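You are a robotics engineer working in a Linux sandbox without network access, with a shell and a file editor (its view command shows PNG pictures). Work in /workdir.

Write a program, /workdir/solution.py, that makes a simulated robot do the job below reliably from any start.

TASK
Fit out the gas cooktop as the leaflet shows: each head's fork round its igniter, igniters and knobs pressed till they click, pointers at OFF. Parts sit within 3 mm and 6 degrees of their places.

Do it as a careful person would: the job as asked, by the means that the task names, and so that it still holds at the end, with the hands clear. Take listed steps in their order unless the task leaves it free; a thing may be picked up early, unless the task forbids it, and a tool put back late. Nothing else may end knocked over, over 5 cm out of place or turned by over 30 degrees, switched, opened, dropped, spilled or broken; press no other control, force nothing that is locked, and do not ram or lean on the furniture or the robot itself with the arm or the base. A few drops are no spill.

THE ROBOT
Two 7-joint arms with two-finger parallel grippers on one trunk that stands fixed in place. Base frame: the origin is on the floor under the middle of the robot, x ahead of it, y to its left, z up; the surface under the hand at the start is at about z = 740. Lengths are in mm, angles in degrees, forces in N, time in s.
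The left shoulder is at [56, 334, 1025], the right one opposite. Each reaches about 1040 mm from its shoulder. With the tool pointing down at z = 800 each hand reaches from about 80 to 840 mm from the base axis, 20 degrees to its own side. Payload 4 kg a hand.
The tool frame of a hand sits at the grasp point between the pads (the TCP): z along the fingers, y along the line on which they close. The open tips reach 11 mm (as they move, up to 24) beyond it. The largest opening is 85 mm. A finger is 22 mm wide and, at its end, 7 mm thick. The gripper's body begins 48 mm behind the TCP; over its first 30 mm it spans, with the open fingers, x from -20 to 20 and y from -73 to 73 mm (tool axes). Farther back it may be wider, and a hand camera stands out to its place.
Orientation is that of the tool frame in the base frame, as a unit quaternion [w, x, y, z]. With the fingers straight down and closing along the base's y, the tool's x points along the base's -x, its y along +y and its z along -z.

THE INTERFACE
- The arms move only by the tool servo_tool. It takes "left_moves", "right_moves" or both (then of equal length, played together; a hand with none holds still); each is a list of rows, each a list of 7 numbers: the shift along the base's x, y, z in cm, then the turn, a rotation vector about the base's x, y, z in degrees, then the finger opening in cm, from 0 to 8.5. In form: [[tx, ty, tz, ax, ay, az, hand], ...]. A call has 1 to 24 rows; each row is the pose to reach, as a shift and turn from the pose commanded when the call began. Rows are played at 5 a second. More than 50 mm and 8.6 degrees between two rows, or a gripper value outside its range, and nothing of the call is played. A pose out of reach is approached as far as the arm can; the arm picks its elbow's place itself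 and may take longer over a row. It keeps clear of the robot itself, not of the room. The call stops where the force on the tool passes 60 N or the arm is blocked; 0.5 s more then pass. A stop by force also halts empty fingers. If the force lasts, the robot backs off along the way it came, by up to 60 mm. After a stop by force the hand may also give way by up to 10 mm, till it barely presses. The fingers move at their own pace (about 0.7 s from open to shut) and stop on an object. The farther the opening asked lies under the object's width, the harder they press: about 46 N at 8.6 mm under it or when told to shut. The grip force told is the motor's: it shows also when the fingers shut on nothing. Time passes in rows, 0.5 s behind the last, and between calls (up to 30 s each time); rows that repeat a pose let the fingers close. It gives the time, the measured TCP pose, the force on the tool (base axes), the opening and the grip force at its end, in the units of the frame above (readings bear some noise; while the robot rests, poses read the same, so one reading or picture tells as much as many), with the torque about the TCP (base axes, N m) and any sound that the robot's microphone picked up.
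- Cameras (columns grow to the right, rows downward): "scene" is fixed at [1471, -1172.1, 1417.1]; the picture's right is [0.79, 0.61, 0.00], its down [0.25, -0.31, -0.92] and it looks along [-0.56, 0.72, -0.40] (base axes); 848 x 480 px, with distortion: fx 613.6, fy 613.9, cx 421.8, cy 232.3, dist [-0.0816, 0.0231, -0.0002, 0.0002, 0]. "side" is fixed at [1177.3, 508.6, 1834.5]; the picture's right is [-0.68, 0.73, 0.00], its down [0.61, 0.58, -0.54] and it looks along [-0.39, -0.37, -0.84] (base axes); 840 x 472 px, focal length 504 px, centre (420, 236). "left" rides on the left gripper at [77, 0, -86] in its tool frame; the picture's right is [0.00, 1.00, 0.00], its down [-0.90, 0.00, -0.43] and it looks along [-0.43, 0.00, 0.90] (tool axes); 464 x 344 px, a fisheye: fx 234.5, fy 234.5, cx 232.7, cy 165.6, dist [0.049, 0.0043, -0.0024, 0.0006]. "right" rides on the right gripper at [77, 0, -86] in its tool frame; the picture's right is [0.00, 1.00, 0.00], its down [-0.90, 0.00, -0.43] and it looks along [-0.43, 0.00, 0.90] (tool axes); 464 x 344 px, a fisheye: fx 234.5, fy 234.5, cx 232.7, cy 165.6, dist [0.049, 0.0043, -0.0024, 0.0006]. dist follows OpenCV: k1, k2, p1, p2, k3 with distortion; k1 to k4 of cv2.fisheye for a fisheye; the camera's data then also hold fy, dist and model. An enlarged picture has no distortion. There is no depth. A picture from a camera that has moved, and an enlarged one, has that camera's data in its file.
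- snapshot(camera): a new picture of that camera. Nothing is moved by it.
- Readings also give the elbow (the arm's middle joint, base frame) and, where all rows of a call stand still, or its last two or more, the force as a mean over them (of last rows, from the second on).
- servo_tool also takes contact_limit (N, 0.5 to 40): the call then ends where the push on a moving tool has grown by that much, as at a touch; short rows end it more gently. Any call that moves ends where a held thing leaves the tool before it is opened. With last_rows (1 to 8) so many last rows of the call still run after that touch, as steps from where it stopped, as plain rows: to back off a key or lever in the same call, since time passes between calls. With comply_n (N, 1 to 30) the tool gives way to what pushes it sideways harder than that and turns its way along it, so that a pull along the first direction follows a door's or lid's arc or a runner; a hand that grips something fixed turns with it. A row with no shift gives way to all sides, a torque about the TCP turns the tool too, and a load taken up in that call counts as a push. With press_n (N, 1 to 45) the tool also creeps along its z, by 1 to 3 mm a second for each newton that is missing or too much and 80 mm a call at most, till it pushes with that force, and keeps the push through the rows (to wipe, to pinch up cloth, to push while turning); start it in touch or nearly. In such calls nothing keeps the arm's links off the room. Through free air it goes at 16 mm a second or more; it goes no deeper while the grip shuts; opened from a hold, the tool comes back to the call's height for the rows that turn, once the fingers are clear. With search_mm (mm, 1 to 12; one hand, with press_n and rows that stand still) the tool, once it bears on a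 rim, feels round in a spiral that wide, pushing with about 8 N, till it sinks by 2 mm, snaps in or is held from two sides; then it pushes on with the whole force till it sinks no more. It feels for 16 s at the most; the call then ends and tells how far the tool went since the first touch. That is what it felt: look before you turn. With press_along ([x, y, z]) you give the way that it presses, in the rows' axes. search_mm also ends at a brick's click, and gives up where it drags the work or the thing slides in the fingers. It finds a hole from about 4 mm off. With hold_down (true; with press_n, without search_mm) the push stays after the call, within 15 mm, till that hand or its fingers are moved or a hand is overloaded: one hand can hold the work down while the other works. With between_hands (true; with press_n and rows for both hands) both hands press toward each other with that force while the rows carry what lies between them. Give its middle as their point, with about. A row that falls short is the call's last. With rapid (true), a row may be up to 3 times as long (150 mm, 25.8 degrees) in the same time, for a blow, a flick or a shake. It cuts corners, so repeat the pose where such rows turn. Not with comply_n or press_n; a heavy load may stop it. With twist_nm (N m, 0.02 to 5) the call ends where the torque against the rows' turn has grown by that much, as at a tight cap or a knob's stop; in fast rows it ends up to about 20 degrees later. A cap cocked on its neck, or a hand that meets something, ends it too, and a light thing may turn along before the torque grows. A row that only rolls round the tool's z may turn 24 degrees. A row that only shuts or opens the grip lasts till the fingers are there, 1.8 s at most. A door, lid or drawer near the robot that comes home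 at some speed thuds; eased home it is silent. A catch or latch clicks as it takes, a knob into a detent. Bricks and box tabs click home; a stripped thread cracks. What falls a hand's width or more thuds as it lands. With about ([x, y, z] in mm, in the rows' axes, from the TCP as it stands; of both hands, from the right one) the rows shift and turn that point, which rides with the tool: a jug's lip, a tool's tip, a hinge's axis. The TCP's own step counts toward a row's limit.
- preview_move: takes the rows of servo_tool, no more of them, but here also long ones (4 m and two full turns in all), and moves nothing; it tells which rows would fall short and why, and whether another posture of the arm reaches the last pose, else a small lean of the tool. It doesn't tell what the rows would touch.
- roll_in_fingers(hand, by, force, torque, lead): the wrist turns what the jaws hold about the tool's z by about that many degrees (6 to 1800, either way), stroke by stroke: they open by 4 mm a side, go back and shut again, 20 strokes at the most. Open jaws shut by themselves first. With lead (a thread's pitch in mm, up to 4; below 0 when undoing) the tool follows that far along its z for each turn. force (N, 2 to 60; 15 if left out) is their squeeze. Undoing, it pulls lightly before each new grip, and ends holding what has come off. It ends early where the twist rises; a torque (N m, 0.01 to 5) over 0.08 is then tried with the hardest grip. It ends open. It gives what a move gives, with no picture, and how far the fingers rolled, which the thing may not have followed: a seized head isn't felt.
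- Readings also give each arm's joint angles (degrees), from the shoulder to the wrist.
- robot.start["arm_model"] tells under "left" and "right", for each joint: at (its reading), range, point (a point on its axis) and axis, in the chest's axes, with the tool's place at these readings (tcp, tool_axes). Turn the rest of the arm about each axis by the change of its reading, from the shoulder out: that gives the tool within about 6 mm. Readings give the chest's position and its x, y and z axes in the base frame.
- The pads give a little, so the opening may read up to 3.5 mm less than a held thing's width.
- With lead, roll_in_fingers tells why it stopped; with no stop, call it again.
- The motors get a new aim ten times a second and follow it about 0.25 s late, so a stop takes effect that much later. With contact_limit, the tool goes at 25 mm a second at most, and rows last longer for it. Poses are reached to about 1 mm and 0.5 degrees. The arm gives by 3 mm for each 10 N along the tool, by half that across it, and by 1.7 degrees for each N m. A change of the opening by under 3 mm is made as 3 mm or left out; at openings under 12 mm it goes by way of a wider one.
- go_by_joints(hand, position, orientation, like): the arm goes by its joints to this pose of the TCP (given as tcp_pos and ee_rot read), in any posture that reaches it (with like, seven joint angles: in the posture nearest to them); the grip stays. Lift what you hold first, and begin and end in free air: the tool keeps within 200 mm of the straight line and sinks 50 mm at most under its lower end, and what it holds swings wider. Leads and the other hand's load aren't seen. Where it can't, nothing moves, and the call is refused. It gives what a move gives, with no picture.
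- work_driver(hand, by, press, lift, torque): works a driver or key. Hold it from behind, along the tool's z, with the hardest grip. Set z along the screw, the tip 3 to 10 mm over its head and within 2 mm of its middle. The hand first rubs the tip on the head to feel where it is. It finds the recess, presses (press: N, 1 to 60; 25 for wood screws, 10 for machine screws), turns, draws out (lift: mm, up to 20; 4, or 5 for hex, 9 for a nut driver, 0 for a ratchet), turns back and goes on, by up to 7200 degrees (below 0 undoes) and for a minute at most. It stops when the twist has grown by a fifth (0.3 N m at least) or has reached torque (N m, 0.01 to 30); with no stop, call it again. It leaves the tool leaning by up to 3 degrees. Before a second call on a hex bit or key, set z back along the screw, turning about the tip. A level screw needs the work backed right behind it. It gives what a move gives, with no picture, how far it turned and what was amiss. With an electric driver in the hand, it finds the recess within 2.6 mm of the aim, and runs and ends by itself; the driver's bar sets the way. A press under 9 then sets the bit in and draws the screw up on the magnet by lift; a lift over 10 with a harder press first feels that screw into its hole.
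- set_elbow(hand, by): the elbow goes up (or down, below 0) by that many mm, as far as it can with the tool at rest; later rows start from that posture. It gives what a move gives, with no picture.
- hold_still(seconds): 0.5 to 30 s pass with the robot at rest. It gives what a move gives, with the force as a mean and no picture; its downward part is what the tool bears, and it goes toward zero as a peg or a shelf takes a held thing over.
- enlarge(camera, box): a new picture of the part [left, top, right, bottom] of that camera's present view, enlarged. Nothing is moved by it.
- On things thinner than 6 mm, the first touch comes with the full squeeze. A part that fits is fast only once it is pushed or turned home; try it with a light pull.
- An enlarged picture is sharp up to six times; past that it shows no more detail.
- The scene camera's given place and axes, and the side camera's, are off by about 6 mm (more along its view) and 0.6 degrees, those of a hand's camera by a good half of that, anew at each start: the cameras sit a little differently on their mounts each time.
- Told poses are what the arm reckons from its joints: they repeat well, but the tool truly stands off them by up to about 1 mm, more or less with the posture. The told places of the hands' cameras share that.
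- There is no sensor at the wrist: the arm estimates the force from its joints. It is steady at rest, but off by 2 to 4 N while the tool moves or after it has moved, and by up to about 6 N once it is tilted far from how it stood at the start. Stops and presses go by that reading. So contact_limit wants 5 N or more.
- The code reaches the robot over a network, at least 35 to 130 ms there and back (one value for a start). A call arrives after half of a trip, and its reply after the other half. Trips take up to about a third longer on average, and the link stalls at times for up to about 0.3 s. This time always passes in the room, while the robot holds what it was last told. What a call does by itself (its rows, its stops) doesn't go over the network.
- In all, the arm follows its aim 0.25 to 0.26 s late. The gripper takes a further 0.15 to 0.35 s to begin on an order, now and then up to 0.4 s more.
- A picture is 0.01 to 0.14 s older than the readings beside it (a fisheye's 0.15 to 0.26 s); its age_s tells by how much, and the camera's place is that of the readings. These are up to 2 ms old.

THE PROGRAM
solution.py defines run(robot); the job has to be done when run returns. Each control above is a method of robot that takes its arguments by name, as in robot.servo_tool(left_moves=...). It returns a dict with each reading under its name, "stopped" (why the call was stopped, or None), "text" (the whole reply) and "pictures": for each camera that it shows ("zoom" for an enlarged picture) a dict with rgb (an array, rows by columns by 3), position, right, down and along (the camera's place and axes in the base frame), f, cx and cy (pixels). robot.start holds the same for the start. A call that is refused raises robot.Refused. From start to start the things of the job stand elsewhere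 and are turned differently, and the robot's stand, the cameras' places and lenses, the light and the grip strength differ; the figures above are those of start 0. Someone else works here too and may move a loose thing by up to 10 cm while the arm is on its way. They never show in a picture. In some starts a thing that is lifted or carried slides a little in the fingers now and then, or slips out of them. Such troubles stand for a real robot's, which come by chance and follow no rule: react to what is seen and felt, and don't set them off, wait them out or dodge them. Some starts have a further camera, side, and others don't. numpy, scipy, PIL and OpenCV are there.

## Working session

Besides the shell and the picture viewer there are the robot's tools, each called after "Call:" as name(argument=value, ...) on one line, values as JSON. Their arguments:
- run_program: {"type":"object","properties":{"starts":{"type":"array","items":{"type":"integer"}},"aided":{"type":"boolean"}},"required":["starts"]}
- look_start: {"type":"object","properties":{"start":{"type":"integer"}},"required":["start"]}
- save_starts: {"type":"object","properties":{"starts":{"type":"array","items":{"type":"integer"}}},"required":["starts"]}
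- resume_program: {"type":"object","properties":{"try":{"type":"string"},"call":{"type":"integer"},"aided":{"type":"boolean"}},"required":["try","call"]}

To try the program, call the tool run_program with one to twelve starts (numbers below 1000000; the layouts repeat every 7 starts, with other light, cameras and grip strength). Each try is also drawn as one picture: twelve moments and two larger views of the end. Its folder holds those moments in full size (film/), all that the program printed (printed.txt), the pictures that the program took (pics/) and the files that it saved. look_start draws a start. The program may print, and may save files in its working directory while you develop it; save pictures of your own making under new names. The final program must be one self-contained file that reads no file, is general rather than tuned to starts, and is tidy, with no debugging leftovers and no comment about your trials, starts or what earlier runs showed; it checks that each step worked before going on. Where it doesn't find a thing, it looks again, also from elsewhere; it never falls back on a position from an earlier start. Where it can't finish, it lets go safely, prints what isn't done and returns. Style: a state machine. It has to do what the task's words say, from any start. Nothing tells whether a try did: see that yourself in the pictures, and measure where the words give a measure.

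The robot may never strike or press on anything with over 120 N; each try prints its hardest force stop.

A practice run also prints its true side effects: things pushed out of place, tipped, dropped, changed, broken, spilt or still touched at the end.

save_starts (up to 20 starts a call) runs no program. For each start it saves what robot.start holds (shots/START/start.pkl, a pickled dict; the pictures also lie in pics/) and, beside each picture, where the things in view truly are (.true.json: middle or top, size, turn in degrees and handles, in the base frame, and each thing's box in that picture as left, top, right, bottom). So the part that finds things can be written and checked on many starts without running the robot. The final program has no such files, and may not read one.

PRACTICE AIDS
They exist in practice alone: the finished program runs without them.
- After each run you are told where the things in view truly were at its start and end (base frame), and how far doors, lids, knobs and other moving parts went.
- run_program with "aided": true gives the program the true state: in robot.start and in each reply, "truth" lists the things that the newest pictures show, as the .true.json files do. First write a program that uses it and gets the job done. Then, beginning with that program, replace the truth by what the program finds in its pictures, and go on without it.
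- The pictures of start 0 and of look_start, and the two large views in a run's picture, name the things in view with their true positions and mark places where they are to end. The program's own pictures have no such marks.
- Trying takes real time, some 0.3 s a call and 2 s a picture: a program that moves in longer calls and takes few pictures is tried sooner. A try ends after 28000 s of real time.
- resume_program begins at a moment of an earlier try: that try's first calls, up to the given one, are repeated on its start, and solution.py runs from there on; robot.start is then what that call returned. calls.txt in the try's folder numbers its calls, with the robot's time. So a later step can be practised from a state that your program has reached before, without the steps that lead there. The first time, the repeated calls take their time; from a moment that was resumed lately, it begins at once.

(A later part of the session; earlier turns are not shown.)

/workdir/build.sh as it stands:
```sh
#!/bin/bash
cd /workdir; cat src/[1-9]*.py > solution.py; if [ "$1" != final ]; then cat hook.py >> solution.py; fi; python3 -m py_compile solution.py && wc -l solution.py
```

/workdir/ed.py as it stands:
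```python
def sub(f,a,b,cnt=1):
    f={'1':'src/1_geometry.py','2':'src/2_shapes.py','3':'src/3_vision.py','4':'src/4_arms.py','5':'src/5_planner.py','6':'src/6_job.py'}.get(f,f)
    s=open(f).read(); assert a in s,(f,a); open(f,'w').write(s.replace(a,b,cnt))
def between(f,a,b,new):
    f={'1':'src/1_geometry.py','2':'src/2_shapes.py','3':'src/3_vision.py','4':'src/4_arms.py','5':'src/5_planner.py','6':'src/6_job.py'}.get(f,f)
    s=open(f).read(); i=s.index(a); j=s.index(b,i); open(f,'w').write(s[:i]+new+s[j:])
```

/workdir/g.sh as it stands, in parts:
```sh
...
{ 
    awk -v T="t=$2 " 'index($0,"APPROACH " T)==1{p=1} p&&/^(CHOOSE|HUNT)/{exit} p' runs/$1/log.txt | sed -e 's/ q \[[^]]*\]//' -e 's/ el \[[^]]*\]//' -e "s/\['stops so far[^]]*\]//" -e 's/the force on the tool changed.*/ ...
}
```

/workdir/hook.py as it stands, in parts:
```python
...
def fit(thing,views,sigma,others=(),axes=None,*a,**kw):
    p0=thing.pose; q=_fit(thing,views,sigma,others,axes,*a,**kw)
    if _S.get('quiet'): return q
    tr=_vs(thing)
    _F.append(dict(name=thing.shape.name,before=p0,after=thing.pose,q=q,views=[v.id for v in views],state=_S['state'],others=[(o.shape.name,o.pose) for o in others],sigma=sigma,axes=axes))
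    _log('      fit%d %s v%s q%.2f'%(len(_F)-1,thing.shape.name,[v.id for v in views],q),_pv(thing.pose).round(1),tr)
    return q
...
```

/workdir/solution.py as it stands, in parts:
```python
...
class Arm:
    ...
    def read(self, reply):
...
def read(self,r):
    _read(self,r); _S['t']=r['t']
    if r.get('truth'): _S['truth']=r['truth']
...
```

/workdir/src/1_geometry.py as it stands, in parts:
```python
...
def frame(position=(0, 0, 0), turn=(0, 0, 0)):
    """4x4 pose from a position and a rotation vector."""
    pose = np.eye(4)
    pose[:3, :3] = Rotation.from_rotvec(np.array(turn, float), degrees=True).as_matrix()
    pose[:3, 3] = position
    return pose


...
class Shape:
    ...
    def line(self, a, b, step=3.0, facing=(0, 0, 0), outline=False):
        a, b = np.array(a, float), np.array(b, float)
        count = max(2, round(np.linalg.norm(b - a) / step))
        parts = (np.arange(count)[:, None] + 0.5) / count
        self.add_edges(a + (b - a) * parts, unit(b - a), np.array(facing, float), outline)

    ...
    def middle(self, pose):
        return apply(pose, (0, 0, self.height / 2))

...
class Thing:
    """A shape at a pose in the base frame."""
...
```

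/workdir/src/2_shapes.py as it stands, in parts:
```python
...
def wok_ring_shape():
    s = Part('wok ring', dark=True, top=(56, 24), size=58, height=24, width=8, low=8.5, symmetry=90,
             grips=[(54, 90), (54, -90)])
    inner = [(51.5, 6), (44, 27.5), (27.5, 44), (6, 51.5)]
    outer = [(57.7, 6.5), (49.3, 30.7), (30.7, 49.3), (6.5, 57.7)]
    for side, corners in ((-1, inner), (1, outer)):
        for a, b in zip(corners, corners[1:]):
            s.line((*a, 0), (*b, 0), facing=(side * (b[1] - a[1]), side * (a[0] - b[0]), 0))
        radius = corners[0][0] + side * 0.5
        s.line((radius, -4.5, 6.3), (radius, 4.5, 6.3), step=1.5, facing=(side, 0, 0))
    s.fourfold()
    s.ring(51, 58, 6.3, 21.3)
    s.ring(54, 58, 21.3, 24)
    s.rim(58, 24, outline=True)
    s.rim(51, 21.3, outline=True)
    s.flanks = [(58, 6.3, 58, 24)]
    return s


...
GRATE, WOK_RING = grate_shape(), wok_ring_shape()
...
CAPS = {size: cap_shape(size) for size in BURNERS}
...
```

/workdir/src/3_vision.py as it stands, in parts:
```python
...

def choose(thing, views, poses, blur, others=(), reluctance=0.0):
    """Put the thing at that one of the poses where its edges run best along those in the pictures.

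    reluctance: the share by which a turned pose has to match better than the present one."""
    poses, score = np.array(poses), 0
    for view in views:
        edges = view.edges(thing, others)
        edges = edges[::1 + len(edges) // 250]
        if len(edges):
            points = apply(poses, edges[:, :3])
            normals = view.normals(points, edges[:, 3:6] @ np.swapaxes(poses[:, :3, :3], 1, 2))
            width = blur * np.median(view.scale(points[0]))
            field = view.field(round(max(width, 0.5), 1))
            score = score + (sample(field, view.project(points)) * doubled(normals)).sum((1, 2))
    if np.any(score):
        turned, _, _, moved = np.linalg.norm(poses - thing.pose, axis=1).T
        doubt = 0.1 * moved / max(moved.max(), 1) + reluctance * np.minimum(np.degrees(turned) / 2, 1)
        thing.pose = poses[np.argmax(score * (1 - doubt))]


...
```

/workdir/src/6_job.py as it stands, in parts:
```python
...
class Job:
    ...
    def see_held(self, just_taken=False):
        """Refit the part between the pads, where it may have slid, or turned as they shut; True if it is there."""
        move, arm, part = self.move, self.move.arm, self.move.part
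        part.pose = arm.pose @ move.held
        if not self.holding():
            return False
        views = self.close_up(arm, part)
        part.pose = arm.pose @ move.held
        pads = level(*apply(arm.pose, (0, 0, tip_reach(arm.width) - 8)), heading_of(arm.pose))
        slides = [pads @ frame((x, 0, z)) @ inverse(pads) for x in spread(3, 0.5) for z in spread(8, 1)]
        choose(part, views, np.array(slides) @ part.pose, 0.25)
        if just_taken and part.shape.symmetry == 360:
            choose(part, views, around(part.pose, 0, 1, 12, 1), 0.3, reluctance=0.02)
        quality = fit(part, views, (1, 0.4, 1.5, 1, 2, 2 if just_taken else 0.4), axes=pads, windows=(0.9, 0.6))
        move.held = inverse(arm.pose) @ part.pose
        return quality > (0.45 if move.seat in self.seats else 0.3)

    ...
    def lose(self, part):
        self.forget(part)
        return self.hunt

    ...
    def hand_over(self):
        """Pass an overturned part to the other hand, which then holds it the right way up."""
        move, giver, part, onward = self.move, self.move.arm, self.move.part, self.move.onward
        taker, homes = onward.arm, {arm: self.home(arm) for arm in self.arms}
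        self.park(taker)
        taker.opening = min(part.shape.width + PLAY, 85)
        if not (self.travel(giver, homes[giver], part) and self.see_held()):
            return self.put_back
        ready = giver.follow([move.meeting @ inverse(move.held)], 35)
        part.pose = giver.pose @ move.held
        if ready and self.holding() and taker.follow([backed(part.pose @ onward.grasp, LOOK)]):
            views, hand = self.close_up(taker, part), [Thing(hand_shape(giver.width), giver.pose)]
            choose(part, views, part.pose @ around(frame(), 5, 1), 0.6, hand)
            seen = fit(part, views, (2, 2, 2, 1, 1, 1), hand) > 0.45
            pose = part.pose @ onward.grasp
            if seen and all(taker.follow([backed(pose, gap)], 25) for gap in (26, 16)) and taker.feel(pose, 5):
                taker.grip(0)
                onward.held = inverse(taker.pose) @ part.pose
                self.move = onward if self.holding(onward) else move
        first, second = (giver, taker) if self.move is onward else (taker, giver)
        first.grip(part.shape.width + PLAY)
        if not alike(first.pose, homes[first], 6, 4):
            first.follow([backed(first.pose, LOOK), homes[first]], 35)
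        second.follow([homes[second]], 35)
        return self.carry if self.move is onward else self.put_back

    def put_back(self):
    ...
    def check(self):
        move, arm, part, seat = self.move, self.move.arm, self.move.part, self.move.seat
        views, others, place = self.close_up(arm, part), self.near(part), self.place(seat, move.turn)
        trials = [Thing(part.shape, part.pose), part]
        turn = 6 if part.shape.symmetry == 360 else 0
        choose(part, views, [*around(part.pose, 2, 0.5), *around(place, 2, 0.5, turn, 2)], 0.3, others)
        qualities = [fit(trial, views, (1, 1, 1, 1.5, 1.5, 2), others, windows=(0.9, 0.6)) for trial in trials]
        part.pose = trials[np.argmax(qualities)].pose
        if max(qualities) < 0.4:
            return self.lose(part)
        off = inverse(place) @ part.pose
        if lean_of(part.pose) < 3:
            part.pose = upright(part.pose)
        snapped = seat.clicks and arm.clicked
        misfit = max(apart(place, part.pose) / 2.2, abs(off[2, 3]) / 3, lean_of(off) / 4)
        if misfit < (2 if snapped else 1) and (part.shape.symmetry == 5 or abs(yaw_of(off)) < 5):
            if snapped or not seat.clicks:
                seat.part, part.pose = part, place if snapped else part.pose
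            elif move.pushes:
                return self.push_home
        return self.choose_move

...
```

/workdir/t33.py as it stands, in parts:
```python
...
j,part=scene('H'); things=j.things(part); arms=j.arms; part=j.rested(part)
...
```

```bash
cd /workdir && python3 - <<'E'
from ed import *
sub('2','''        radius = corners[0][0] + side * 0.5
        s.line((radius, -4.5, 6.3), (radius, 4.5, 6.3), step=1.5, facing=(side, 0, 0))
''','''        x, y = corners[0]
        s.line((x + side * 0.5, -4.5, 6.3), (x + side * 0.5, 4.5, 6.3), step=1.5, facing=(side, 0, 0))
        for end in (-y, y):
            s.line((x, end, 0.5), (x, end, 5.8), step=1.5, facing=(side, 0, 0))
''')
sub('3','''def choose(thing, views, poses''','''def fit_closely(part, views, sigma, others=(), axes=None):
    """Fit a part whose pose is known well; if it matches poorly, see whether it has shifted or tipped after all."""
    quality = fit(part, views, sigma, others, axes, (0.9, 0.6))
    if quality < 0.8:
        moved = Thing(part.shape, part.pose)
        better = fit(moved, views, (2, 2, 3, 4, 4, 3), others, frame(part.shape.middle(part.pose)),
                     (3, 2, 1.4, 0.9, 0.6))
        if better > quality + 0.08:
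            part.pose, quality = moved.pose, better
    return quality


def choose(thing, views, poses''')
sub('6','''        if just_taken and part.shape.symmetry == 360:
''','''        if just_taken and part.shape.symmetry > 5 and part.shape is not GRATE:
''')
sub('6','''quality = fit(part, views, (1, 0.4, 1.5, 1, 2, 2 if just_taken else 0.4), axes=pads, windows=(0.9, 0.6))''','''quality = fit_closely(part, views, (1, 0.4, 1.5, 1, 2, 2 if just_taken else 0.4), axes=pads)''')
sub('6','''        qualities = [fit(trial, views, (1, 1, 1, 1.5, 1.5, 2), others, windows=(0.9, 0.6)) for trial in trials]
        part.pose = trials[np.argmax(qualities)].pose
        if max(qualities) < 0.4:
            return self.lose(part)
''','''        qualities = [fit_closely(trial, views, (1, 1, 1, 1.5, 1.5, 2), others) for trial in trials]
        part.pose, snapped = trials[np.argmax(qualities)].pose, seat.clicks and arm.clicked
        if max(qualities) < (0.4 if snapped or part.shape in CAPS.values() else 0.6):
            return self.lose(part)
''')
sub('6','''        snapped = seat.clicks and arm.clicked
        misfit''','''        misfit''')
sub('6','''        return self.carry if self.move is onward else self.put_back
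''','''        return self.carry if self.move is onward and self.see_held(just_taken=True) else self.put_back
''')
E
./build.sh; h(){ awk -v T="t=$2 " 'index($0,"APPROACH " T)==1{p=1} p&&/^(PUT_BACK|CARRY)/{exit} p' runs/$1/log.txt | sed -e 's/ q \[[^]]*\]//' -e 's/ el \[[^]]*\]//' -e "s/\['stops so far[^]]*\]//" -e 's/the force on the tool changed.*/touch/' | tr -s ' ' | cut -c1-170 | tail -${3:-9}; echo; }; h 025_start0 265 5; h 025_start2 1045 5; h 025_start4 154 11; h 025_start4 828 4; h 025_start5 107 4;  h 025_start5 618 10
```

```text
2038 solution.py
GRASP t=274 real=322
 #150 276.2 r n6 [ 580.4 -331.5 791.1] h40 t25 err [ 0.5 -1.8 0.5] 0.4 F [0.4, -0.8, 0.5] w 50.8 0.0 
 #151 277.6 r n4 [ 580.1 -329.9 780.3] h40 t25 err [ 0.2 -0.2 -0.3] 0.6 F [0.2, -0.7, 0.7] w 50.8 0.0 
 #152 278.9 r n4 {'contact_limit': 8} [ 579.7 -329.4 766.1] h40 t25 err [-0.2 0.3 -0. ] 0.3 F [-0.7, -0.6, 0.7] w 50.8 0.0 
 #153 280.3 r n1 [ 579.4 -329.6 766.5] h40 t25 err [-0.3 -0.2 0.4] 0.0 F [-0.4, -2.5, 0.9] w 0.0 37.0 

GRASP t=1056 real=1091
 #553 1057.7 r n6 [ 419. -289.1 785.1] h-60 t0 err [-1.1 1.6 0.3] 0.4 F [-2.9, -1.3, 1.4] w 75.2 0.1 
 #554 1059.1 r n4 [ 419.9 -290.6 774.8] h-60 t0 err [-0.2 0.1 -0. ] 0.4 F [-1.6, 0.7, 1.1] w 75.2 0.0 
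 #555 1060.4 r n4 {'contact_limit': 8} [ 420.6 -290.8 760.6] h-60 t0 err [ 0.5 -0.1 -0.2] 0.4 F [-0.1, -0.5, 1.2] w 75.2 0.0 
 #556 1062.2 r n1 [ 420.9 -290.8 764.2] h-60 t0 err [0.3 0. 3.6] 0.2 F [-1.9, -1.4, 9.5] w 0.0 41.0 

 #104 187.4 l n30 [ 601.3 8.8 1039.8] h-24 t89 err [-0.1 -0.5 -0. ] 0.5 F [1.4, 1.8, -1.4] w 62.0 47.8 
 #106 196.6 r n40 [ 599.7 -94.5 1018.2] h90 t105 err [ 0.1 -0.2 -0. ] 0.2 F [-0.4, -1.3, -0.2] w 71.2 0.1 
 fit71 large head v[49] q0.89 [ 602.2 -2.4 1040. 59.4 90.1] | vs truth [ 2.8 -1.3 0.3] yaw 58.4 tilt 89
 #108 198.5 r n6 [ 600.5 -53.3 1030. ] h90 t105 err [-1.4 0.5 -0.7] 0.2 F [0.1, -1.7, -2.7] w 71.2 0.2 
 #109 200.0 r n4 [ 601.9 -43.7 1033. ] h90 t105 err [-0.1 0.4 -0.3] 0.4 F [0.5, -0.8, -2.3] w 71.2 0.2 
 #110 201.6 r n5 {'contact_limit': 8} [ 603. -29.3 1037.8] h90 t105 err [ 0.9 -0.6 0.4] 0.4 F [0.5, -1.4, -0.7] w 71.2 0.1 
 #111 203.7 r n1 [ 614.1 -37.3 1035.6] h88 t105 err [11.1 -8. -2.2] 2.2 F [18.7, -4.9, -2.3] w 8.1 47.4 
 #112 205.3 r n1 [ 602.9 -28.9 1037.7] h90 t105 err [-11.2 8.4 2.1] 2.2 F [0.6, -0.7, -0.7] w 70.9 0.0 
 #113 206.7 r n3 [ 602.1 -96.8 1018.8] h90 t105 err [-0.6 -0.3 -0.6] 0.0 F [0.8, -1.0, -1.0] w 70.9 0.0 
 #115 216.1 r n40 [ 540. -429.7 1059.9] h0 t10 err [0. 0.3 0.5] 0.3 F [1.2, 1.0, 0.1] w 70.9 0.1 
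 #117 223.5 l n30 [ 540.4 430.2 1059.5] h0 t10 err [0.4 0.2 0.1] 0.4 F [-0.7, 0.2, -0.3] w 61.6 45.1 

 #382 838.7 l n6 [696.6 395.3 788. ] h5 t10 err [-0.3 -0.2 -0.2] 0.4 F [-1.9, 1.0, 1.1] w 71.6 0.0 
 #383 840.1 l n4 [697.7 395.4 778.5] h5 t10 err [ 0.8 -0.1 0.3] 0.1 F [-1.1, 1.2, 0.2] w 71.6 0.0 
 #384 841.5 l n4 {'contact_limit': 8} [697.1 395.2 765.3] h5 t10 err [ 0.2 -0.3 -0.4] 0.1 F [-0.6, 0.4, 0.9] w 71.6 0.1 
 #385 843.3 l n1 [697.1 395.3 765.6] h5 t10 err [0. 0.1 0.3] 0.1 F [-1.1, 1.1, 0.9] w 0.0 39.1 

 #75 118.2 r n6 [ 697.7 -295.4 787.8] h-72 t10 err [-2.8 0.4 -0.4] 0.2 F [-0.6, -0.6, 0.6] w 60.8 0.0 
 #76 119.6 r n4 [ 700.7 -295.7 778.2] h-72 t10 err [ 0.2 0.1 -0. ] 0.5 F [-1.1, 0.6, 0.2] w 60.8 0.0 
 #77 121.0 r n4 {'contact_limit': 8} [ 700.3 -295.3 763.2] h-72 t10 err [-0.2 0.5 -0.5] 0.2 F [-1.2, -0.1, 1.9] w 60.8 0.0 
 #78 123.0 r n1 [ 700.6 -295.9 765.1] h-72 t10 err [ 0.3 -0.6 1.9] 0.0 F [-2.0, -0.7, 3.2] w 0.0 32.8 

 #343 654.6 l n39 [ 598.9 74.5 1034.4] h-90 t95 err [ 0.3 -0.3 -0.2] 0.4 F [-2.5, 0.5, -1.6] w 75.6 0.1 
 fit132 large cap v[115] q0.84 [ 597.9 -0.6 1037.2 89.7 89.3] | vs truth [-1.2 1.9 -2.7] yaw -0.3 tilt 90
 #345 656.6 l n6 [ 598.5 30.2 1037.5] h-90 t96 err [ 0.5 -1.5 2. ] 0.2 F [-2.3, 0.3, -0.9] w 75.6 0.0 
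 #346 657.9 l n4 [ 598.4 21.9 1036.2] h-90 t96 err [ 0.4 0.1 -0.3] 0.3 F [-2.8, 0.2, -1.1] w 75.6 0.0 
 #347 659.5 l n5 {'contact_limit': 8} [ 597.7 6.1 1038.4] h-90 t96 err [-0.2 0.2 0.3] 0.3 F [-1.6, -0.4, 0.1] w 75.6 0.0 
 #348 661.4 l n1 [ 596.9 7.8 1038.2] h-90 t96 err [-0.8 1.7 -0.2] 0.2 F [-3.8, 3.5, 0.7] w 57.4 43.0 
 #349 662.6 l n1 [ 597.9 6.2 1038. ] h-90 t96 err [ 1. -1.6 -0.2] 0.1 F [-2.0, 0.4, 0.5] w 75.2 0.0 
 #350 663.8 l n3 [ 598.1 75.3 1031.8] h-90 t96 err [ 0. -0.5 0.9] 0.1 F [-0.6, 1.5, 0.4] w 75.2 0.0 
 #352 673.0 l n39 [ 539.5 430.1 1059.8] h0 t10 err [-0.5 0.1 0. ] 0.5 F [0.0, -0.6, -0.2] w 75.2 0.0 
 #354 680.2 r n30 [ 540.2 -430.1 1059.2] h0 t10 err [ 0.2 -0.1 -0.6] 0.3 F [-0.4, 1.6, -1.8] w 66.1 41.7 
```

```bash
cd /workdir && ./build.sh final && python3 -m pyflakes solution.py 2>&1 | head -5; python3 - <<'E'
import re,ast,collections
s=open('/workdir/solution.py').read(); t=ast.parse(s)
names=collections.Counter(re.findall(r'[A-Za-z_]\w*',s))
for n in ast.walk(t):
    if isinstance(n,(ast.FunctionDef,ast.ClassDef)) and names[n.name]<2: print('unused def',n.name)
    if isinstance(n,ast.FunctionDef):
        st={x.id for x in ast.walk(n) if isinstance(x,ast.Name) and isinstance(x.ctx,ast.Store)}|{a.arg for a in n.args.args}; ld={x.id for x in ast.walk(n) if isinstance(x,ast.Name) and isinstance(x.ctx,ast.Load)}
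        if st-ld-{'_','self'}: print(n.name,st-ld-{'_','self'})
for n in t.body:
    if isinstance(n,ast.Assign):
        for x in ast.walk(n.targets[0]):
            if isinstance(x,ast.Name) and names[x.id]<2: print('unused const',x.id)
print([i+1 for i,l in enumerate(s.split('\n')) if len(l)>120])
E
./build.sh; mkdir -p old/src_026; cp src/* old/src_026/
```

```text
1941 solution.py
python3.13: No module named pyflakes
[]
2038 solution.py
```

Call:
run_program(starts=[116,117,118,119,120,121,122,123,124,125,126,127])

```text
start 116: the program ran to its end; ended at 844 s after 541 calls; force stops 0; side effects: none; picture: runs/026_start116/film.png
truly, at the start (base frame, mm): gas cooktop middle [689.0, -4.0, 772.0], turned 94.0 degrees; large burner head middle [790.0, -299.0, 746.0], turned 67.0 degrees; large burner cap middle [455.0, -300.0, 746.0], turned 90.0 degrees; pan grate middle [769.0, -465.0, 766.0], turned 84.0 degrees; medium burner head middle [678.0, -313.0, 746.0], turned 109.0 degrees; medium burner cap middle [624.0, 306.0, 746.0], turned 81.0 degrees; pan grate middle [493.0, -469.0, 766.0], turned 83.0 degrees; small burner head middle [586.0, -303.0, 746.0], turned 94.0 degrees; small burner cap middle [445.0, 297.0, 746.0], turned 78.0 degrees; pan grate middle [489.0, 478.0, 766.0], turned 96.0 degrees; flame ring middle [699.0, 395.0, 747.0], turned 86.0 degrees; wok ring middle [683.0, 542.0, 752.0], turned 104.0 degrees; igniter middle [785.0, 275.0, 763.0], turned 90.0 degrees; burner knob middle [856.0, 340.0, 752.0], turned 74.0 degrees; igniter middle [740.0, 275.0, 763.0], turned 90.0 degrees; burner knob middle [773.0, 422.0, 752.0], turned 90.0 degrees
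truly, at the end (base frame, mm): gas cooktop middle [689.0, -4.0, 772.0], turned 94.0 degrees; large burner head middle [614.0, -115.0, 800.0], turned 94.0 degrees; large burner cap middle [622.0, -114.0, 815.0], turned 124.0 degrees; pan grate middle [621.0, -115.0, 812.0], turned 94.0 degrees; medium burner head middle [563.0, 92.0, 800.0], turned 93.0 degrees; medium burner cap middle [571.0, 92.0, 807.0], turned 59.0 degrees; pan grate middle [572.0, 92.0, 812.0], turned 94.0 degrees; small burner head middle [762.0, 106.0, 800.0], turned 95.0 degrees; small burner cap middle [771.0, 107.0, 807.0], turned 127.0 degrees; pan grate middle [770.0, 107.0, 812.0], turned 94.0 degrees; flame ring middle [622.0, -114.0, 807.0], turned 50.0 degrees; wok ring middle [622.0, -115.0, 844.0], turned 4.0 degrees; igniter middle [738.0, 104.0, 804.0], turned 76.0 degrees; burner knob middle [856.0, -100.0, 803.0], turned 95.0 degrees; igniter middle [579.0, -118.0, 804.0], turned 55.0 degrees; burner knob middle [852.0, -39.0, 803.0], turned 94.0 degrees
The cooktop is fitted out.

start 117: the program ran to its end; ended at 837 s after 520 calls; force stops 0; side effects: none; picture: runs/026_start117/film.png
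truly, at the start (base frame, mm): gas cooktop middle [689.0, -13.0, 772.0], turned 89.0 degrees; large burner head middle [825.0, -297.0, 746.0], turned 103.0 degrees; large burner cap middle [510.0, -312.0, 746.0], turned 92.0 degrees; pan grate middle [737.0, -451.0, 766.0], turned 86.0 degrees; medium burner head middle [692.0, -293.0, 746.0], turned 59.0 degrees; medium burner cap middle [611.0, 289.0, 746.0], turned 81.0 degrees; pan grate middle [509.0, -492.0, 766.0], turned 90.0 degrees; small burner head middle [595.0, -304.0, 746.0], turned 93.0 degrees; small burner cap middle [500.0, 277.0, 746.0], turned 105.0 degrees; pan grate middle [506.0, 469.0, 766.0], turned 123.0 degrees; flame ring middle [691.0, 398.0, 747.0], turned 102.0 degrees; wok ring middle [705.0, 530.0, 752.0], turned 90.0 degrees; igniter middle [785.0, 275.0, 763.0], turned 90.0 degrees; burner knob middle [869.0, 291.0, 752.0], turned 89.0 degrees; igniter middle [740.0, 275.0, 763.0], turned 90.0 degrees; burner knob middle [774.0, 344.0, 752.0], turned 84.0 degrees
truly, at the end (base frame, mm): gas cooktop middle [689.0, -13.0, 772.0], turned 89.0 degrees; large burner head middle [604.0, -118.0, 801.0], turned 92.0 degrees; large burner cap middle [612.0, -118.0, 816.0], turned 111.0 degrees; pan grate middle [580.0, 93.0, 812.0], turned 89.0 degrees; medium burner head middle [572.0, 93.0, 800.0], turned 90.0 degrees; medium burner cap middle [581.0, 93.0, 807.0], turned 67.0 degrees; pan grate middle [612.0, -117.0, 812.0], turned 89.0 degrees; small burner head middle [772.0, 91.0, 800.0], turned 89.0 degrees; small burner cap middle [781.0, 90.0, 807.0], turned 150.0 degrees; pan grate middle [781.0, 90.0, 812.0], turned 89.0 degrees; flame ring middle [612.0, -118.0, 808.0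], turned 66.0 degrees; wok ring middle [612.0, -118.0, 844.0], turned -1.0 degrees; igniter middle [747.0, 91.0, 804.0], turned 76.0 degrees; burner knob middle [848.0, -62.0, 803.0], turned 89.0 degrees; igniter middle [569.0, -117.0, 804.0], turned 56.0 degrees; burner knob middle [847.0, -124.0, 803.0], turned 90.0 degrees
The cooktop is fitted out.

start 118: the program ran to its end; ended at 765 s after 483 calls; force stops 0; side effects: none; picture: runs/026_start118/film.png
truly, at the start (base frame, mm): gas cooktop middle [692.0, -5.0, 772.0], turned 94.0 degrees; large burner head middle [781.0, -295.0, 746.0], turned 84.0 degrees; large burner cap middle [481.0, -295.0, 746.0], turned 101.0 degrees; pan grate middle [764.0, -466.0, 766.0], turned 69.0 degrees; medium burner head middle [683.0, -290.0, 746.0], turned 81.0 degrees; medium burner cap middle [639.0, 282.0, 746.0], turned 98.0 degrees; pan grate middle [466.0, -464.0, 766.0], turned 71.0 degrees; small burner head middle [583.0, -281.0, 746.0], turned 95.0 degrees; small burner cap middle [563.0, 305.0, 746.0], turned 73.0 degrees; pan grate middle [513.0, 445.0, 766.0], turned 93.0 degrees; flame ring middle [682.0, 372.0, 747.0], turned 62.0 degrees; wok ring middle [698.0, 537.0, 752.0], turned 90.0 degrees; igniter middle [785.0, 275.0, 763.0], turned 90.0 degrees; burner knob middle [896.0, 294.0, 752.0], turned 77.0 degrees; igniter middle [740.0, 275.0, 763.0], turned 90.0 degrees; burner knob middle [768.0, 405.0, 752.0], turned 119.0 degrees
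truly, at the end (base frame, mm): gas cooktop middle [692.0, -5.0, 772.0], turned 94.0 degrees; large burner head middle [616.0, -115.0, 800.0], turned 95.0 degrees; large burner cap middle [626.0, -114.0, 815.0], turned 71.0 degrees; pan grate middle [624.0, -114.0, 812.0], turned 94.0 degrees; medium burner head middle [567.0, 92.0, 800.0], turned 93.0 degrees; medium burner cap middle [575.0, 93.0, 807.0], turned 87.0 degrees; pan grate middle [574.0, 92.0, 812.0], turned 94.0 degrees; small burner head middle [766.0, 106.0, 800.0], turned 94.0 degrees; small burner cap middle [774.0, 106.0, 807.0], turned 97.0 degrees; pan grate middle [775.0, 106.0, 812.0], turned 94.0 degrees; flame ring middle [626.0, -114.0, 807.0], turned 15.0 degrees; wok ring middle [625.0, -115.0, 844.0], turned 4.0 degrees; igniter middle [741.0, 104.0, 804.0], turned 77.0 degrees; burner knob middle [855.0, -39.0, 803.0], turned 94.0 degrees; igniter middle [582.0, -118.0, 804.0], turned 56.0 degrees; burner knob middle [863.0, -163.0, 803.0], turned 94.0 degrees
The cooktop is fitted out.

start 119: the program ran to its end; ended at 738 s after 468 calls; force stops 0; side effects: none; picture: runs/026_start119/film.png
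truly, at the start (base frame, mm): gas cooktop middle [657.0, -15.0, 772.0], turned 88.0 degrees; large burner head middle [782.0, -295.0, 746.0], turned 94.0 degrees; large burner cap middle [490.0, -304.0, 746.0], turned 82.0 degrees; pan grate middle [820.0, -466.0, 766.0], turned 65.0 degrees; medium burner head middle [683.0, -296.0, 746.0], turned 101.0 degrees; medium burner cap middle [635.0, 284.0, 746.0], turned 75.0 degrees; pan grate middle [552.0, -503.0, 766.0], turned 100.0 degrees; small burner head middle [577.0, -328.0, 746.0], turned 95.0 degrees; small burner cap middle [484.0, 268.0, 746.0], turned 57.0 degrees; pan grate middle [510.0, 477.0, 766.0], turned 102.0 degrees; flame ring middle [725.0, 337.0, 747.0], turned 86.0 degrees; wok ring middle [696.0, 563.0, 752.0], turned 89.0 degrees; igniter middle [785.0, 275.0, 763.0], turned 90.0 degrees; burner knob middle [868.0, 309.0, 752.0], turned 93.0 degrees; igniter middle [740.0, 275.0, 763.0], turned 90.0 degrees; burner knob middle [903.0, 394.0, 752.0], turned 86.0 degrees
truly, at the end (base frame, mm): gas cooktop middle [657.0, -15.0, 772.0], turned 88.0 degrees; large burner head middle [570.0, -117.0, 800.0], turned 88.0 degrees; large burner cap middle [579.0, -118.0, 815.0], turned 45.0 degrees; pan grate middle [579.0, -118.0, 812.0], turned 88.0 degrees; medium burner head middle [541.0, 93.0, 800.0], turned 89.0 degrees; medium burner cap middle [550.0, 94.0, 807.0], turned 57.0 degrees; pan grate middle [550.0, 93.0, 812.0], turned 89.0 degrees; small burner head middle [741.0, 88.0, 800.0], turned 89.0 degrees; small burner cap middle [749.0, 88.0, 807.0], turned 96.0 degrees; pan grate middle [750.0, 88.0, 812.0], turned 88.0 degrees; flame ring middle [579.0, -118.0, 807.0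], turned -5.0 degrees; wok ring middle [580.0, -118.0, 844.0], turned -2.0 degrees; igniter middle [717.0, 88.0, 804.0], turned 76.0 degrees; burner knob middle [815.0, -66.0, 803.0], turned 88.0 degrees; igniter middle [512.0, 94.0, 804.0], turned 70.0 degrees; burner knob middle [813.0, -128.0, 803.0], turned 88.0 degrees
The cooktop is fitted out.

start 120: the program ran to its end; ended at 710 s after 456 calls; force stops 1, the hardest at 60 N; side effects: none; picture: runs/026_start120/film.png
truly, at the start (base frame, mm): gas cooktop middle [655.0, 12.0, 772.0], turned 90.0 degrees; large burner head middle [805.0, -306.0, 746.0], turned 78.0 degrees; large burner cap middle [412.0, -279.0, 746.0], turned 80.0 degrees; pan grate middle [769.0, -488.0, 766.0], turned 79.0 degrees; medium burner head middle [682.0, -275.0, 746.0], turned 87.0 degrees; medium burner cap middle [608.0, 322.0, 746.0], turned 74.0 degrees; pan grate middle [478.0, -460.0, 766.0], turned 98.0 degrees; small burner head middle [581.0, -260.0, 746.0], turned 95.0 degrees; small burner cap middle [514.0, 290.0, 746.0], turned 106.0 degrees; pan grate middle [450.0, 458.0, 766.0], turned 90.0 degrees; flame ring middle [693.0, 380.0, 747.0], turned 97.0 degrees; wok ring middle [664.0, 495.0, 752.0], turned 85.0 degrees; igniter middle [785.0, 275.0, 763.0], turned 90.0 degrees; burner knob middle [909.0, 331.0, 752.0], turned 88.0 degrees; igniter middle [740.0, 275.0, 763.0], turned 90.0 degrees; burner knob middle [786.0, 337.0, 752.0], turned 92.0 degrees
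truly, at the end (base frame, mm): gas cooktop middle [655.0, 12.0, 772.0], turned 90.0 degrees; large burner head middle [572.0, -92.0, 800.0], turned 91.0 degrees; large burner cap middle [581.0, -93.0, 815.0], turned 130.0 degrees; pan grate middle [581.0, -93.0, 812.0], turned 90.0 degrees; medium burner head middle [537.0, 117.0, 800.0], turned 90.0 degrees; medium burner cap middle [545.0, 117.0, 807.0], turned 59.0 degrees; pan grate middle [546.0, 118.0, 812.0], turned 90.0 degrees; small burner head middle [737.0, 118.0, 800.0], turned 90.0 degrees; small burner cap middle [746.0, 118.0, 807.0], turned 121.0 degrees; pan grate middle [746.0, 117.0, 812.0], turned 90.0 degrees; flame ring middle [581.0, -93.0, 807.0], turned 52.0 degrees; wok ring middle [582.0, -93.0, 844.0], turned 1.0 degrees; igniter middle [712.0, 117.0, 804.0], turned 77.0 degrees; burner knob middle [815.0, -95.0, 803.0], turned 90.0 degrees; igniter middle [537.0, -93.0, 804.0], turned 57.0 degrees; burner knob middle [815.0, -157.0, 803.0], turned 90.0 degrees
The cooktop is fitted out.

start 121: the program ran to its end; ended at 791 s after 490 calls; force stops 0; side effects: none; picture: runs/026_start121/film.png
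truly, at the start (base frame, mm): gas cooktop middle [666.0, -10.0, 772.0], turned 90.0 degrees; large burner head middle [783.0, -316.0, 746.0], turned 81.0 degrees; large burner cap middle [419.0, -288.0, 746.0], turned 97.0 degrees; pan grate middle [779.0, -477.0, 766.0], turned 79.0 degrees; medium burner head middle [679.0, -315.0, 746.0], turned 83.0 degrees; medium burner cap middle [631.0, 280.0, 746.0], turned 82.0 degrees; pan grate middle [478.0, -443.0, 766.0], turned 96.0 degrees; small burner head middle [564.0, -283.0, 746.0], turned 104.0 degrees; small burner cap middle [454.0, 258.0, 746.0], turned 91.0 degrees; pan grate middle [484.0, 453.0, 766.0], turned 93.0 degrees; flame ring middle [707.0, 362.0, 747.0], turned 88.0 degrees; wok ring middle [696.0, 489.0, 752.0], turned 96.0 degrees; igniter middle [785.0, 275.0, 763.0], turned 90.0 degrees; burner knob middle [914.0, 274.0, 752.0], turned 81.0 degrees; igniter middle [740.0, 275.0, 763.0], turned 90.0 degrees; burner knob middle [857.0, 432.0, 752.0], turned 88.0 degrees
truly, at the end (base frame, mm): gas cooktop middle [666.0, -10.0, 772.0], turned 90.0 degrees; large burner head middle [583.0, -115.0, 800.0], turned 90.0 degrees; large burner cap middle [592.0, -115.0, 815.0], turned 173.0 degrees; pan grate middle [591.0, -115.0, 812.0], turned 90.0 degrees; medium burner head middle [547.0, 95.0, 800.0], turned 90.0 degrees; medium burner cap middle [555.0, 95.0, 807.0], turned 57.0 degrees; pan grate middle [555.0, 94.0, 812.0], turned 90.0 degrees; small burner head middle [747.0, 96.0, 800.0], turned 90.0 degrees; small burner cap middle [755.0, 96.0, 807.0], turned -8.0 degrees; pan grate middle [756.0, 95.0, 812.0], turned 90.0 degrees; flame ring middle [592.0, -116.0, 807.0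], turned 58.0 degrees; wok ring middle [591.0, -116.0, 844.0], turned 0.0 degrees; igniter middle [722.0, 95.0, 804.0], turned 77.0 degrees; burner knob middle [826.0, -55.0, 803.0], turned 92.0 degrees; igniter middle [517.0, 94.0, 804.0], turned 67.0 degrees; burner knob middle [827.0, -179.0, 803.0], turned 91.0 degrees
The cooktop is fitted out.

start 122: the program ran to its end; ended at 866 s after 509 calls; force stops 0; side effects: none; picture: runs/026_start122/film.png
truly, at the start (base frame, mm): gas cooktop middle [678.0, -9.0, 772.0], turned 85.0 degrees; large burner head middle [776.0, -307.0, 746.0], turned 95.0 degrees; large burner cap middle [468.0, -312.0, 746.0], turned 65.0 degrees; pan grate middle [748.0, -468.0, 766.0], turned 80.0 degrees; medium burner head middle [680.0, -287.0, 746.0], turned 91.0 degrees; medium burner cap middle [608.0, 303.0, 746.0], turned 84.0 degrees; pan grate middle [468.0, -485.0, 766.0], turned 95.0 degrees; small burner head middle [592.0, -313.0, 746.0], turned 106.0 degrees; small burner cap middle [501.0, 280.0, 746.0], turned 79.0 degrees; pan grate middle [493.0, 461.0, 766.0], turned 75.0 degrees; flame ring middle [666.0, 394.0, 747.0], turned 79.0 degrees; wok ring middle [693.0, 551.0, 752.0], turned 88.0 degrees; igniter middle [785.0, 275.0, 763.0], turned 90.0 degrees; burner knob middle [808.0, 335.0, 752.0], turned 63.0 degrees; igniter middle [740.0, 275.0, 763.0], turned 90.0 degrees; burner knob middle [884.0, 367.0, 752.0], turned 77.0 degrees
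truly, at the end (base frame, mm): gas cooktop middle [678.0, -9.0, 772.0], turned 85.0 degrees; large burner head middle [586.0, -106.0, 800.0], turned 85.0 degrees; large burner cap middle [595.0, -107.0, 815.0], turned 70.0 degrees; pan grate middle [576.0, 105.0, 812.0], turned 85.0 degrees; medium burner head middle [568.0, 106.0, 800.0], turned 85.0 degrees; medium burner cap middle [577.0, 105.0, 807.0], turned 64.0 degrees; pan grate middle [594.0, -107.0, 812.0], turned 85.0 degrees; small burner head middle [768.0, 89.0, 800.0], turned 85.0 degrees; small burner cap middle [777.0, 89.0, 807.0], turned 119.0 degrees; pan grate middle [777.0, 88.0, 812.0], turned 85.0 degrees; flame ring middle [595.0, -107.0, 807.0], turned 35.0 degrees; wok ring middle [594.0, -108.0, 844.0], turned -5.0 degrees; igniter middle [743.0, 91.0, 804.0], turned 78.0 degrees; burner knob middle [824.0, -191.0, 803.0], turned 85.0 degrees; igniter middle [552.0, -104.0, 804.0], turned 56.0 degrees; burner knob middle [834.0, -67.0, 803.0], turned 85.0 degrees
The cooktop is fitted out.

start 123: the program ran to its end; ended at 916 s after 543 calls; force stops 0; side effects: none; picture: runs/026_start123/film.png
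truly, at the start (base frame, mm): gas cooktop middle [689.0, -4.0, 772.0], turned 94.0 degrees; large burner head middle [790.0, -299.0, 746.0], turned 67.0 degrees; large burner cap middle [455.0, -300.0, 746.0], turned 90.0 degrees; pan grate middle [769.0, -465.0, 766.0], turned 84.0 degrees; medium burner head middle [678.0, -313.0, 746.0], turned 109.0 degrees; medium burner cap middle [624.0, 306.0, 746.0], turned 81.0 degrees; pan grate middle [493.0, -469.0, 766.0], turned 83.0 degrees; small burner head middle [586.0, -303.0, 746.0], turned 94.0 degrees; small burner cap middle [445.0, 297.0, 746.0], turned 78.0 degrees; pan grate middle [489.0, 478.0, 766.0], turned 96.0 degrees; flame ring middle [699.0, 395.0, 747.0], turned 86.0 degrees; wok ring middle [683.0, 542.0, 752.0], turned 104.0 degrees; igniter middle [785.0, 275.0, 763.0], turned 90.0 degrees; burner knob middle [856.0, 340.0, 752.0], turned 74.0 degrees; igniter middle [740.0, 275.0, 763.0], turned 90.0 degrees; burner knob middle [773.0, 422.0, 752.0], turned 90.0 degrees
truly, at the end (base frame, mm): gas cooktop middle [689.0, -4.0, 772.0], turned 94.0 degrees; large burner head middle [613.0, -115.0, 800.0], turned 94.0 degrees; large burner cap middle [622.0, -114.0, 815.0], turned 94.0 degrees; pan grate middle [622.0, -114.0, 812.0], turned 94.0 degrees; medium burner head middle [563.0, 92.0, 800.0], turned 93.0 degrees; medium burner cap middle [571.0, 92.0, 807.0], turned 75.0 degrees; pan grate middle [571.0, 92.0, 812.0], turned 94.0 degrees; small burner head middle [763.0, 106.0, 800.0], turned 94.0 degrees; small burner cap middle [770.0, 106.0, 807.0], turned 132.0 degrees; pan grate middle [772.0, 107.0, 812.0], turned 94.0 degrees; flame ring middle [622.0, -115.0, 807.0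], turned 34.0 degrees; wok ring middle [622.0, -115.0, 844.0], turned 4.0 degrees; igniter middle [738.0, 104.0, 804.0], turned 75.0 degrees; burner knob middle [861.0, -162.0, 803.0], turned 93.0 degrees; igniter middle [533.0, 89.0, 804.0], turned 71.0 degrees; burner knob middle [852.0, -39.0, 803.0], turned 95.0 degrees
The cooktop is fitted out.

start 124: the program ran to its end; ended at 822 s after 510 calls; force stops 0; side effects: none; picture: runs/026_start124/film.png
truly, at the start (base frame, mm): gas cooktop middle [689.0, -13.0, 772.0], turned 89.0 degrees; large burner head middle [825.0, -297.0, 746.0], turned 103.0 degrees; large burner cap middle [510.0, -312.0, 746.0], turned 92.0 degrees; pan grate middle [737.0, -451.0, 766.0], turned 86.0 degrees; medium burner head middle [692.0, -293.0, 746.0], turned 59.0 degrees; medium burner cap middle [611.0, 289.0, 746.0], turned 81.0 degrees; pan grate middle [509.0, -492.0, 766.0], turned 90.0 degrees; small burner head middle [595.0, -304.0, 746.0], turned 93.0 degrees; small burner cap middle [500.0, 277.0, 746.0], turned 105.0 degrees; pan grate middle [506.0, 469.0, 766.0], turned 123.0 degrees; flame ring middle [691.0, 398.0, 747.0], turned 102.0 degrees; wok ring middle [705.0, 530.0, 752.0], turned 90.0 degrees; igniter middle [785.0, 275.0, 763.0], turned 90.0 degrees; burner knob middle [869.0, 291.0, 752.0], turned 89.0 degrees; igniter middle [740.0, 275.0, 763.0], turned 90.0 degrees; burner knob middle [774.0, 344.0, 752.0], turned 84.0 degrees
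truly, at the end (base frame, mm): gas cooktop middle [689.0, -13.0, 772.0], turned 89.0 degrees; large burner head middle [604.0, -117.0, 800.0], turned 89.0 degrees; large burner cap middle [612.0, -118.0, 815.0], turned 107.0 degrees; pan grate middle [580.0, 92.0, 812.0], turned 89.0 degrees; medium burner head middle [572.0, 94.0, 800.0], turned 90.0 degrees; medium burner cap middle [581.0, 93.0, 807.0], turned 50.0 degrees; pan grate middle [613.0, -117.0, 812.0], turned 89.0 degrees; small burner head middle [772.0, 90.0, 800.0], turned 89.0 degrees; small burner cap middle [781.0, 91.0, 807.0], turned 151.0 degrees; pan grate middle [781.0, 90.0, 812.0], turned 89.0 degrees; flame ring middle [612.0, -117.0, 807.0], turned 67.0 degrees; wok ring middle [613.0, -117.0, 844.0], turned -1.0 degrees; igniter middle [747.0, 91.0, 804.0], turned 75.0 degrees; burner knob middle [848.0, -62.0, 803.0], turned 90.0 degrees; igniter middle [542.0, 94.0, 804.0], turned 71.0 degrees; burner knob middle [847.0, -124.0, 803.0], turned 89.0 degrees
The cooktop is fitted out.

start 125: the program ran to its end; ended at 807 s after 488 calls; force stops 0; side effects: none; picture: runs/026_start125/film.png
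truly, at the start (base frame, mm): gas cooktop middle [692.0, -5.0, 772.0], turned 94.0 degrees; large burner head middle [781.0, -295.0, 746.0], turned 84.0 degrees; large burner cap middle [481.0, -295.0, 746.0], turned 101.0 degrees; pan grate middle [764.0, -466.0, 766.0], turned 69.0 degrees; medium burner head middle [683.0, -290.0, 746.0], turned 81.0 degrees; medium burner cap middle [639.0, 282.0, 746.0], turned 98.0 degrees; pan grate middle [466.0, -464.0, 766.0], turned 71.0 degrees; small burner head middle [583.0, -281.0, 746.0], turned 95.0 degrees; small burner cap middle [563.0, 305.0, 746.0], turned 73.0 degrees; pan grate middle [513.0, 445.0, 766.0], turned 93.0 degrees; flame ring middle [682.0, 372.0, 747.0], turned 62.0 degrees; wok ring middle [698.0, 537.0, 752.0], turned 90.0 degrees; igniter middle [785.0, 275.0, 763.0], turned 90.0 degrees; burner knob middle [896.0, 294.0, 752.0], turned 77.0 degrees; igniter middle [740.0, 275.0, 763.0], turned 90.0 degrees; burner knob middle [768.0, 405.0, 752.0], turned 119.0 degrees
truly, at the end (base frame, mm): gas cooktop middle [692.0, -5.0, 772.0], turned 94.0 degrees; large burner head middle [616.0, -116.0, 800.0], turned 94.0 degrees; large burner cap middle [624.0, -116.0, 815.0], turned 100.0 degrees; pan grate middle [624.0, -114.0, 812.0], turned 94.0 degrees; medium burner head middle [566.0, 92.0, 800.0], turned 92.0 degrees; medium burner cap middle [574.0, 92.0, 807.0], turned 101.0 degrees; pan grate middle [574.0, 92.0, 812.0], turned 94.0 degrees; small burner head middle [766.0, 105.0, 800.0], turned 93.0 degrees; small burner cap middle [774.0, 106.0, 807.0], turned 92.0 degrees; pan grate middle [775.0, 106.0, 812.0], turned 94.0 degrees; flame ring middle [624.0, -115.0, 807.0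], turned 20.0 degrees; wok ring middle [624.0, -115.0, 844.0], turned 4.0 degrees; igniter middle [741.0, 104.0, 804.0], turned 81.0 degrees; burner knob middle [855.0, -39.0, 803.0], turned 94.0 degrees; igniter middle [582.0, -118.0, 804.0], turned 57.0 degrees; burner knob middle [863.0, -163.0, 803.0], turned 94.0 degrees
The cooktop is fitted out.

start 126: the program ran to its end; ended at 751 s after 479 calls; force stops 0; side effects: none; picture: runs/026_start126/film.png
truly, at the start (base frame, mm): gas cooktop middle [657.0, -15.0, 772.0], turned 88.0 degrees; large burner head middle [782.0, -295.0, 746.0], turned 94.0 degrees; large burner cap middle [490.0, -304.0, 746.0], turned 82.0 degrees; pan grate middle [820.0, -466.0, 766.0], turned 65.0 degrees; medium burner head middle [683.0, -296.0, 746.0], turned 101.0 degrees; medium burner cap middle [635.0, 284.0, 746.0], turned 75.0 degrees; pan grate middle [552.0, -503.0, 766.0], turned 100.0 degrees; small burner head middle [577.0, -328.0, 746.0], turned 95.0 degrees; small burner cap middle [484.0, 268.0, 746.0], turned 57.0 degrees; pan grate middle [510.0, 477.0, 766.0], turned 102.0 degrees; flame ring middle [725.0, 337.0, 747.0], turned 86.0 degrees; wok ring middle [696.0, 563.0, 752.0], turned 89.0 degrees; igniter middle [785.0, 275.0, 763.0], turned 90.0 degrees; burner knob middle [868.0, 309.0, 752.0], turned 93.0 degrees; igniter middle [740.0, 275.0, 763.0], turned 90.0 degrees; burner knob middle [903.0, 394.0, 752.0], turned 86.0 degrees
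truly, at the end (base frame, mm): gas cooktop middle [657.0, -15.0, 772.0], turned 88.0 degrees; large burner head middle [570.0, -117.0, 800.0], turned 88.0 degrees; large burner cap middle [579.0, -118.0, 815.0], turned 59.0 degrees; pan grate middle [579.0, -117.0, 812.0], turned 88.0 degrees; medium burner head middle [542.0, 94.0, 800.0], turned 88.0 degrees; medium burner cap middle [550.0, 93.0, 807.0], turned 58.0 degrees; pan grate middle [550.0, 94.0, 812.0], turned 88.0 degrees; small burner head middle [741.0, 88.0, 800.0], turned 88.0 degrees; small burner cap middle [750.0, 88.0, 807.0], turned 102.0 degrees; pan grate middle [750.0, 88.0, 812.0], turned 88.0 degrees; flame ring middle [579.0, -118.0, 807.0], turned -5.0 degrees; wok ring middle [579.0, -118.0, 844.0], turned -1.0 degrees; igniter middle [717.0, 88.0, 804.0], turned 75.0 degrees; burner knob middle [815.0, -66.0, 803.0], turned 89.0 degrees; igniter middle [536.0, -116.0, 804.0], turned 56.0 degrees; burner knob middle [813.0, -128.0, 803.0], turned 88.0 degrees
The cooktop is fitted out.

start 127: the program ran to its end; ended at 718 s after 456 calls; force stops 0; side effects: none; picture: runs/026_start127/film.png
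truly, at the start (base frame, mm): gas cooktop middle [655.0, 12.0, 772.0], turned 90.0 degrees; large burner head middle [805.0, -306.0, 746.0], turned 78.0 degrees; large burner cap middle [412.0, -279.0, 746.0], turned 80.0 degrees; pan grate middle [769.0, -488.0, 766.0], turned 79.0 degrees; medium burner head middle [682.0, -275.0, 746.0], turned 87.0 degrees; medium burner cap middle [608.0, 322.0, 746.0], turned 74.0 degrees; pan grate middle [478.0, -460.0, 766.0], turned 98.0 degrees; small burner head middle [581.0, -260.0, 746.0], turned 95.0 degrees; small burner cap middle [514.0, 290.0, 746.0], turned 106.0 degrees; pan grate middle [450.0, 458.0, 766.0], turned 90.0 degrees; flame ring middle [693.0, 380.0, 747.0], turned 97.0 degrees; wok ring middle [664.0, 495.0, 752.0], turned 85.0 degrees; igniter middle [785.0, 275.0, 763.0], turned 90.0 degrees; burner knob middle [909.0, 331.0, 752.0], turned 88.0 degrees; igniter middle [740.0, 275.0, 763.0], turned 90.0 degrees; burner knob middle [786.0, 337.0, 752.0], turned 92.0 degrees
truly, at the end (base frame, mm): gas cooktop middle [655.0, 12.0, 772.0], turned 90.0 degrees; large burner head middle [572.0, -92.0, 800.0], turned 90.0 degrees; large burner cap middle [580.0, -92.0, 815.0], turned 140.0 degrees; pan grate middle [580.0, -93.0, 812.0], turned 90.0 degrees; medium burner head middle [537.0, 118.0, 800.0], turned 90.0 degrees; medium burner cap middle [545.0, 117.0, 807.0], turned 54.0 degrees; pan grate middle [545.0, 117.0, 812.0], turned 90.0 degrees; small burner head middle [737.0, 117.0, 800.0], turned 90.0 degrees; small burner cap middle [746.0, 117.0, 807.0], turned 126.0 degrees; pan grate middle [746.0, 117.0, 812.0], turned 90.0 degrees; flame ring middle [581.0, -92.0, 807.0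], turned 42.0 degrees; wok ring middle [580.0, -93.0, 844.0], turned 0.0 degrees; igniter middle [712.0, 117.0, 804.0], turned 78.0 degrees; burner knob middle [815.0, -95.0, 803.0], turned 90.0 degrees; igniter middle [537.0, -93.0, 804.0], turned 59.0 degrees; burner knob middle [815.0, -157.0, 803.0], turned 91.0 degrees
The cooktop is fitted out.
```

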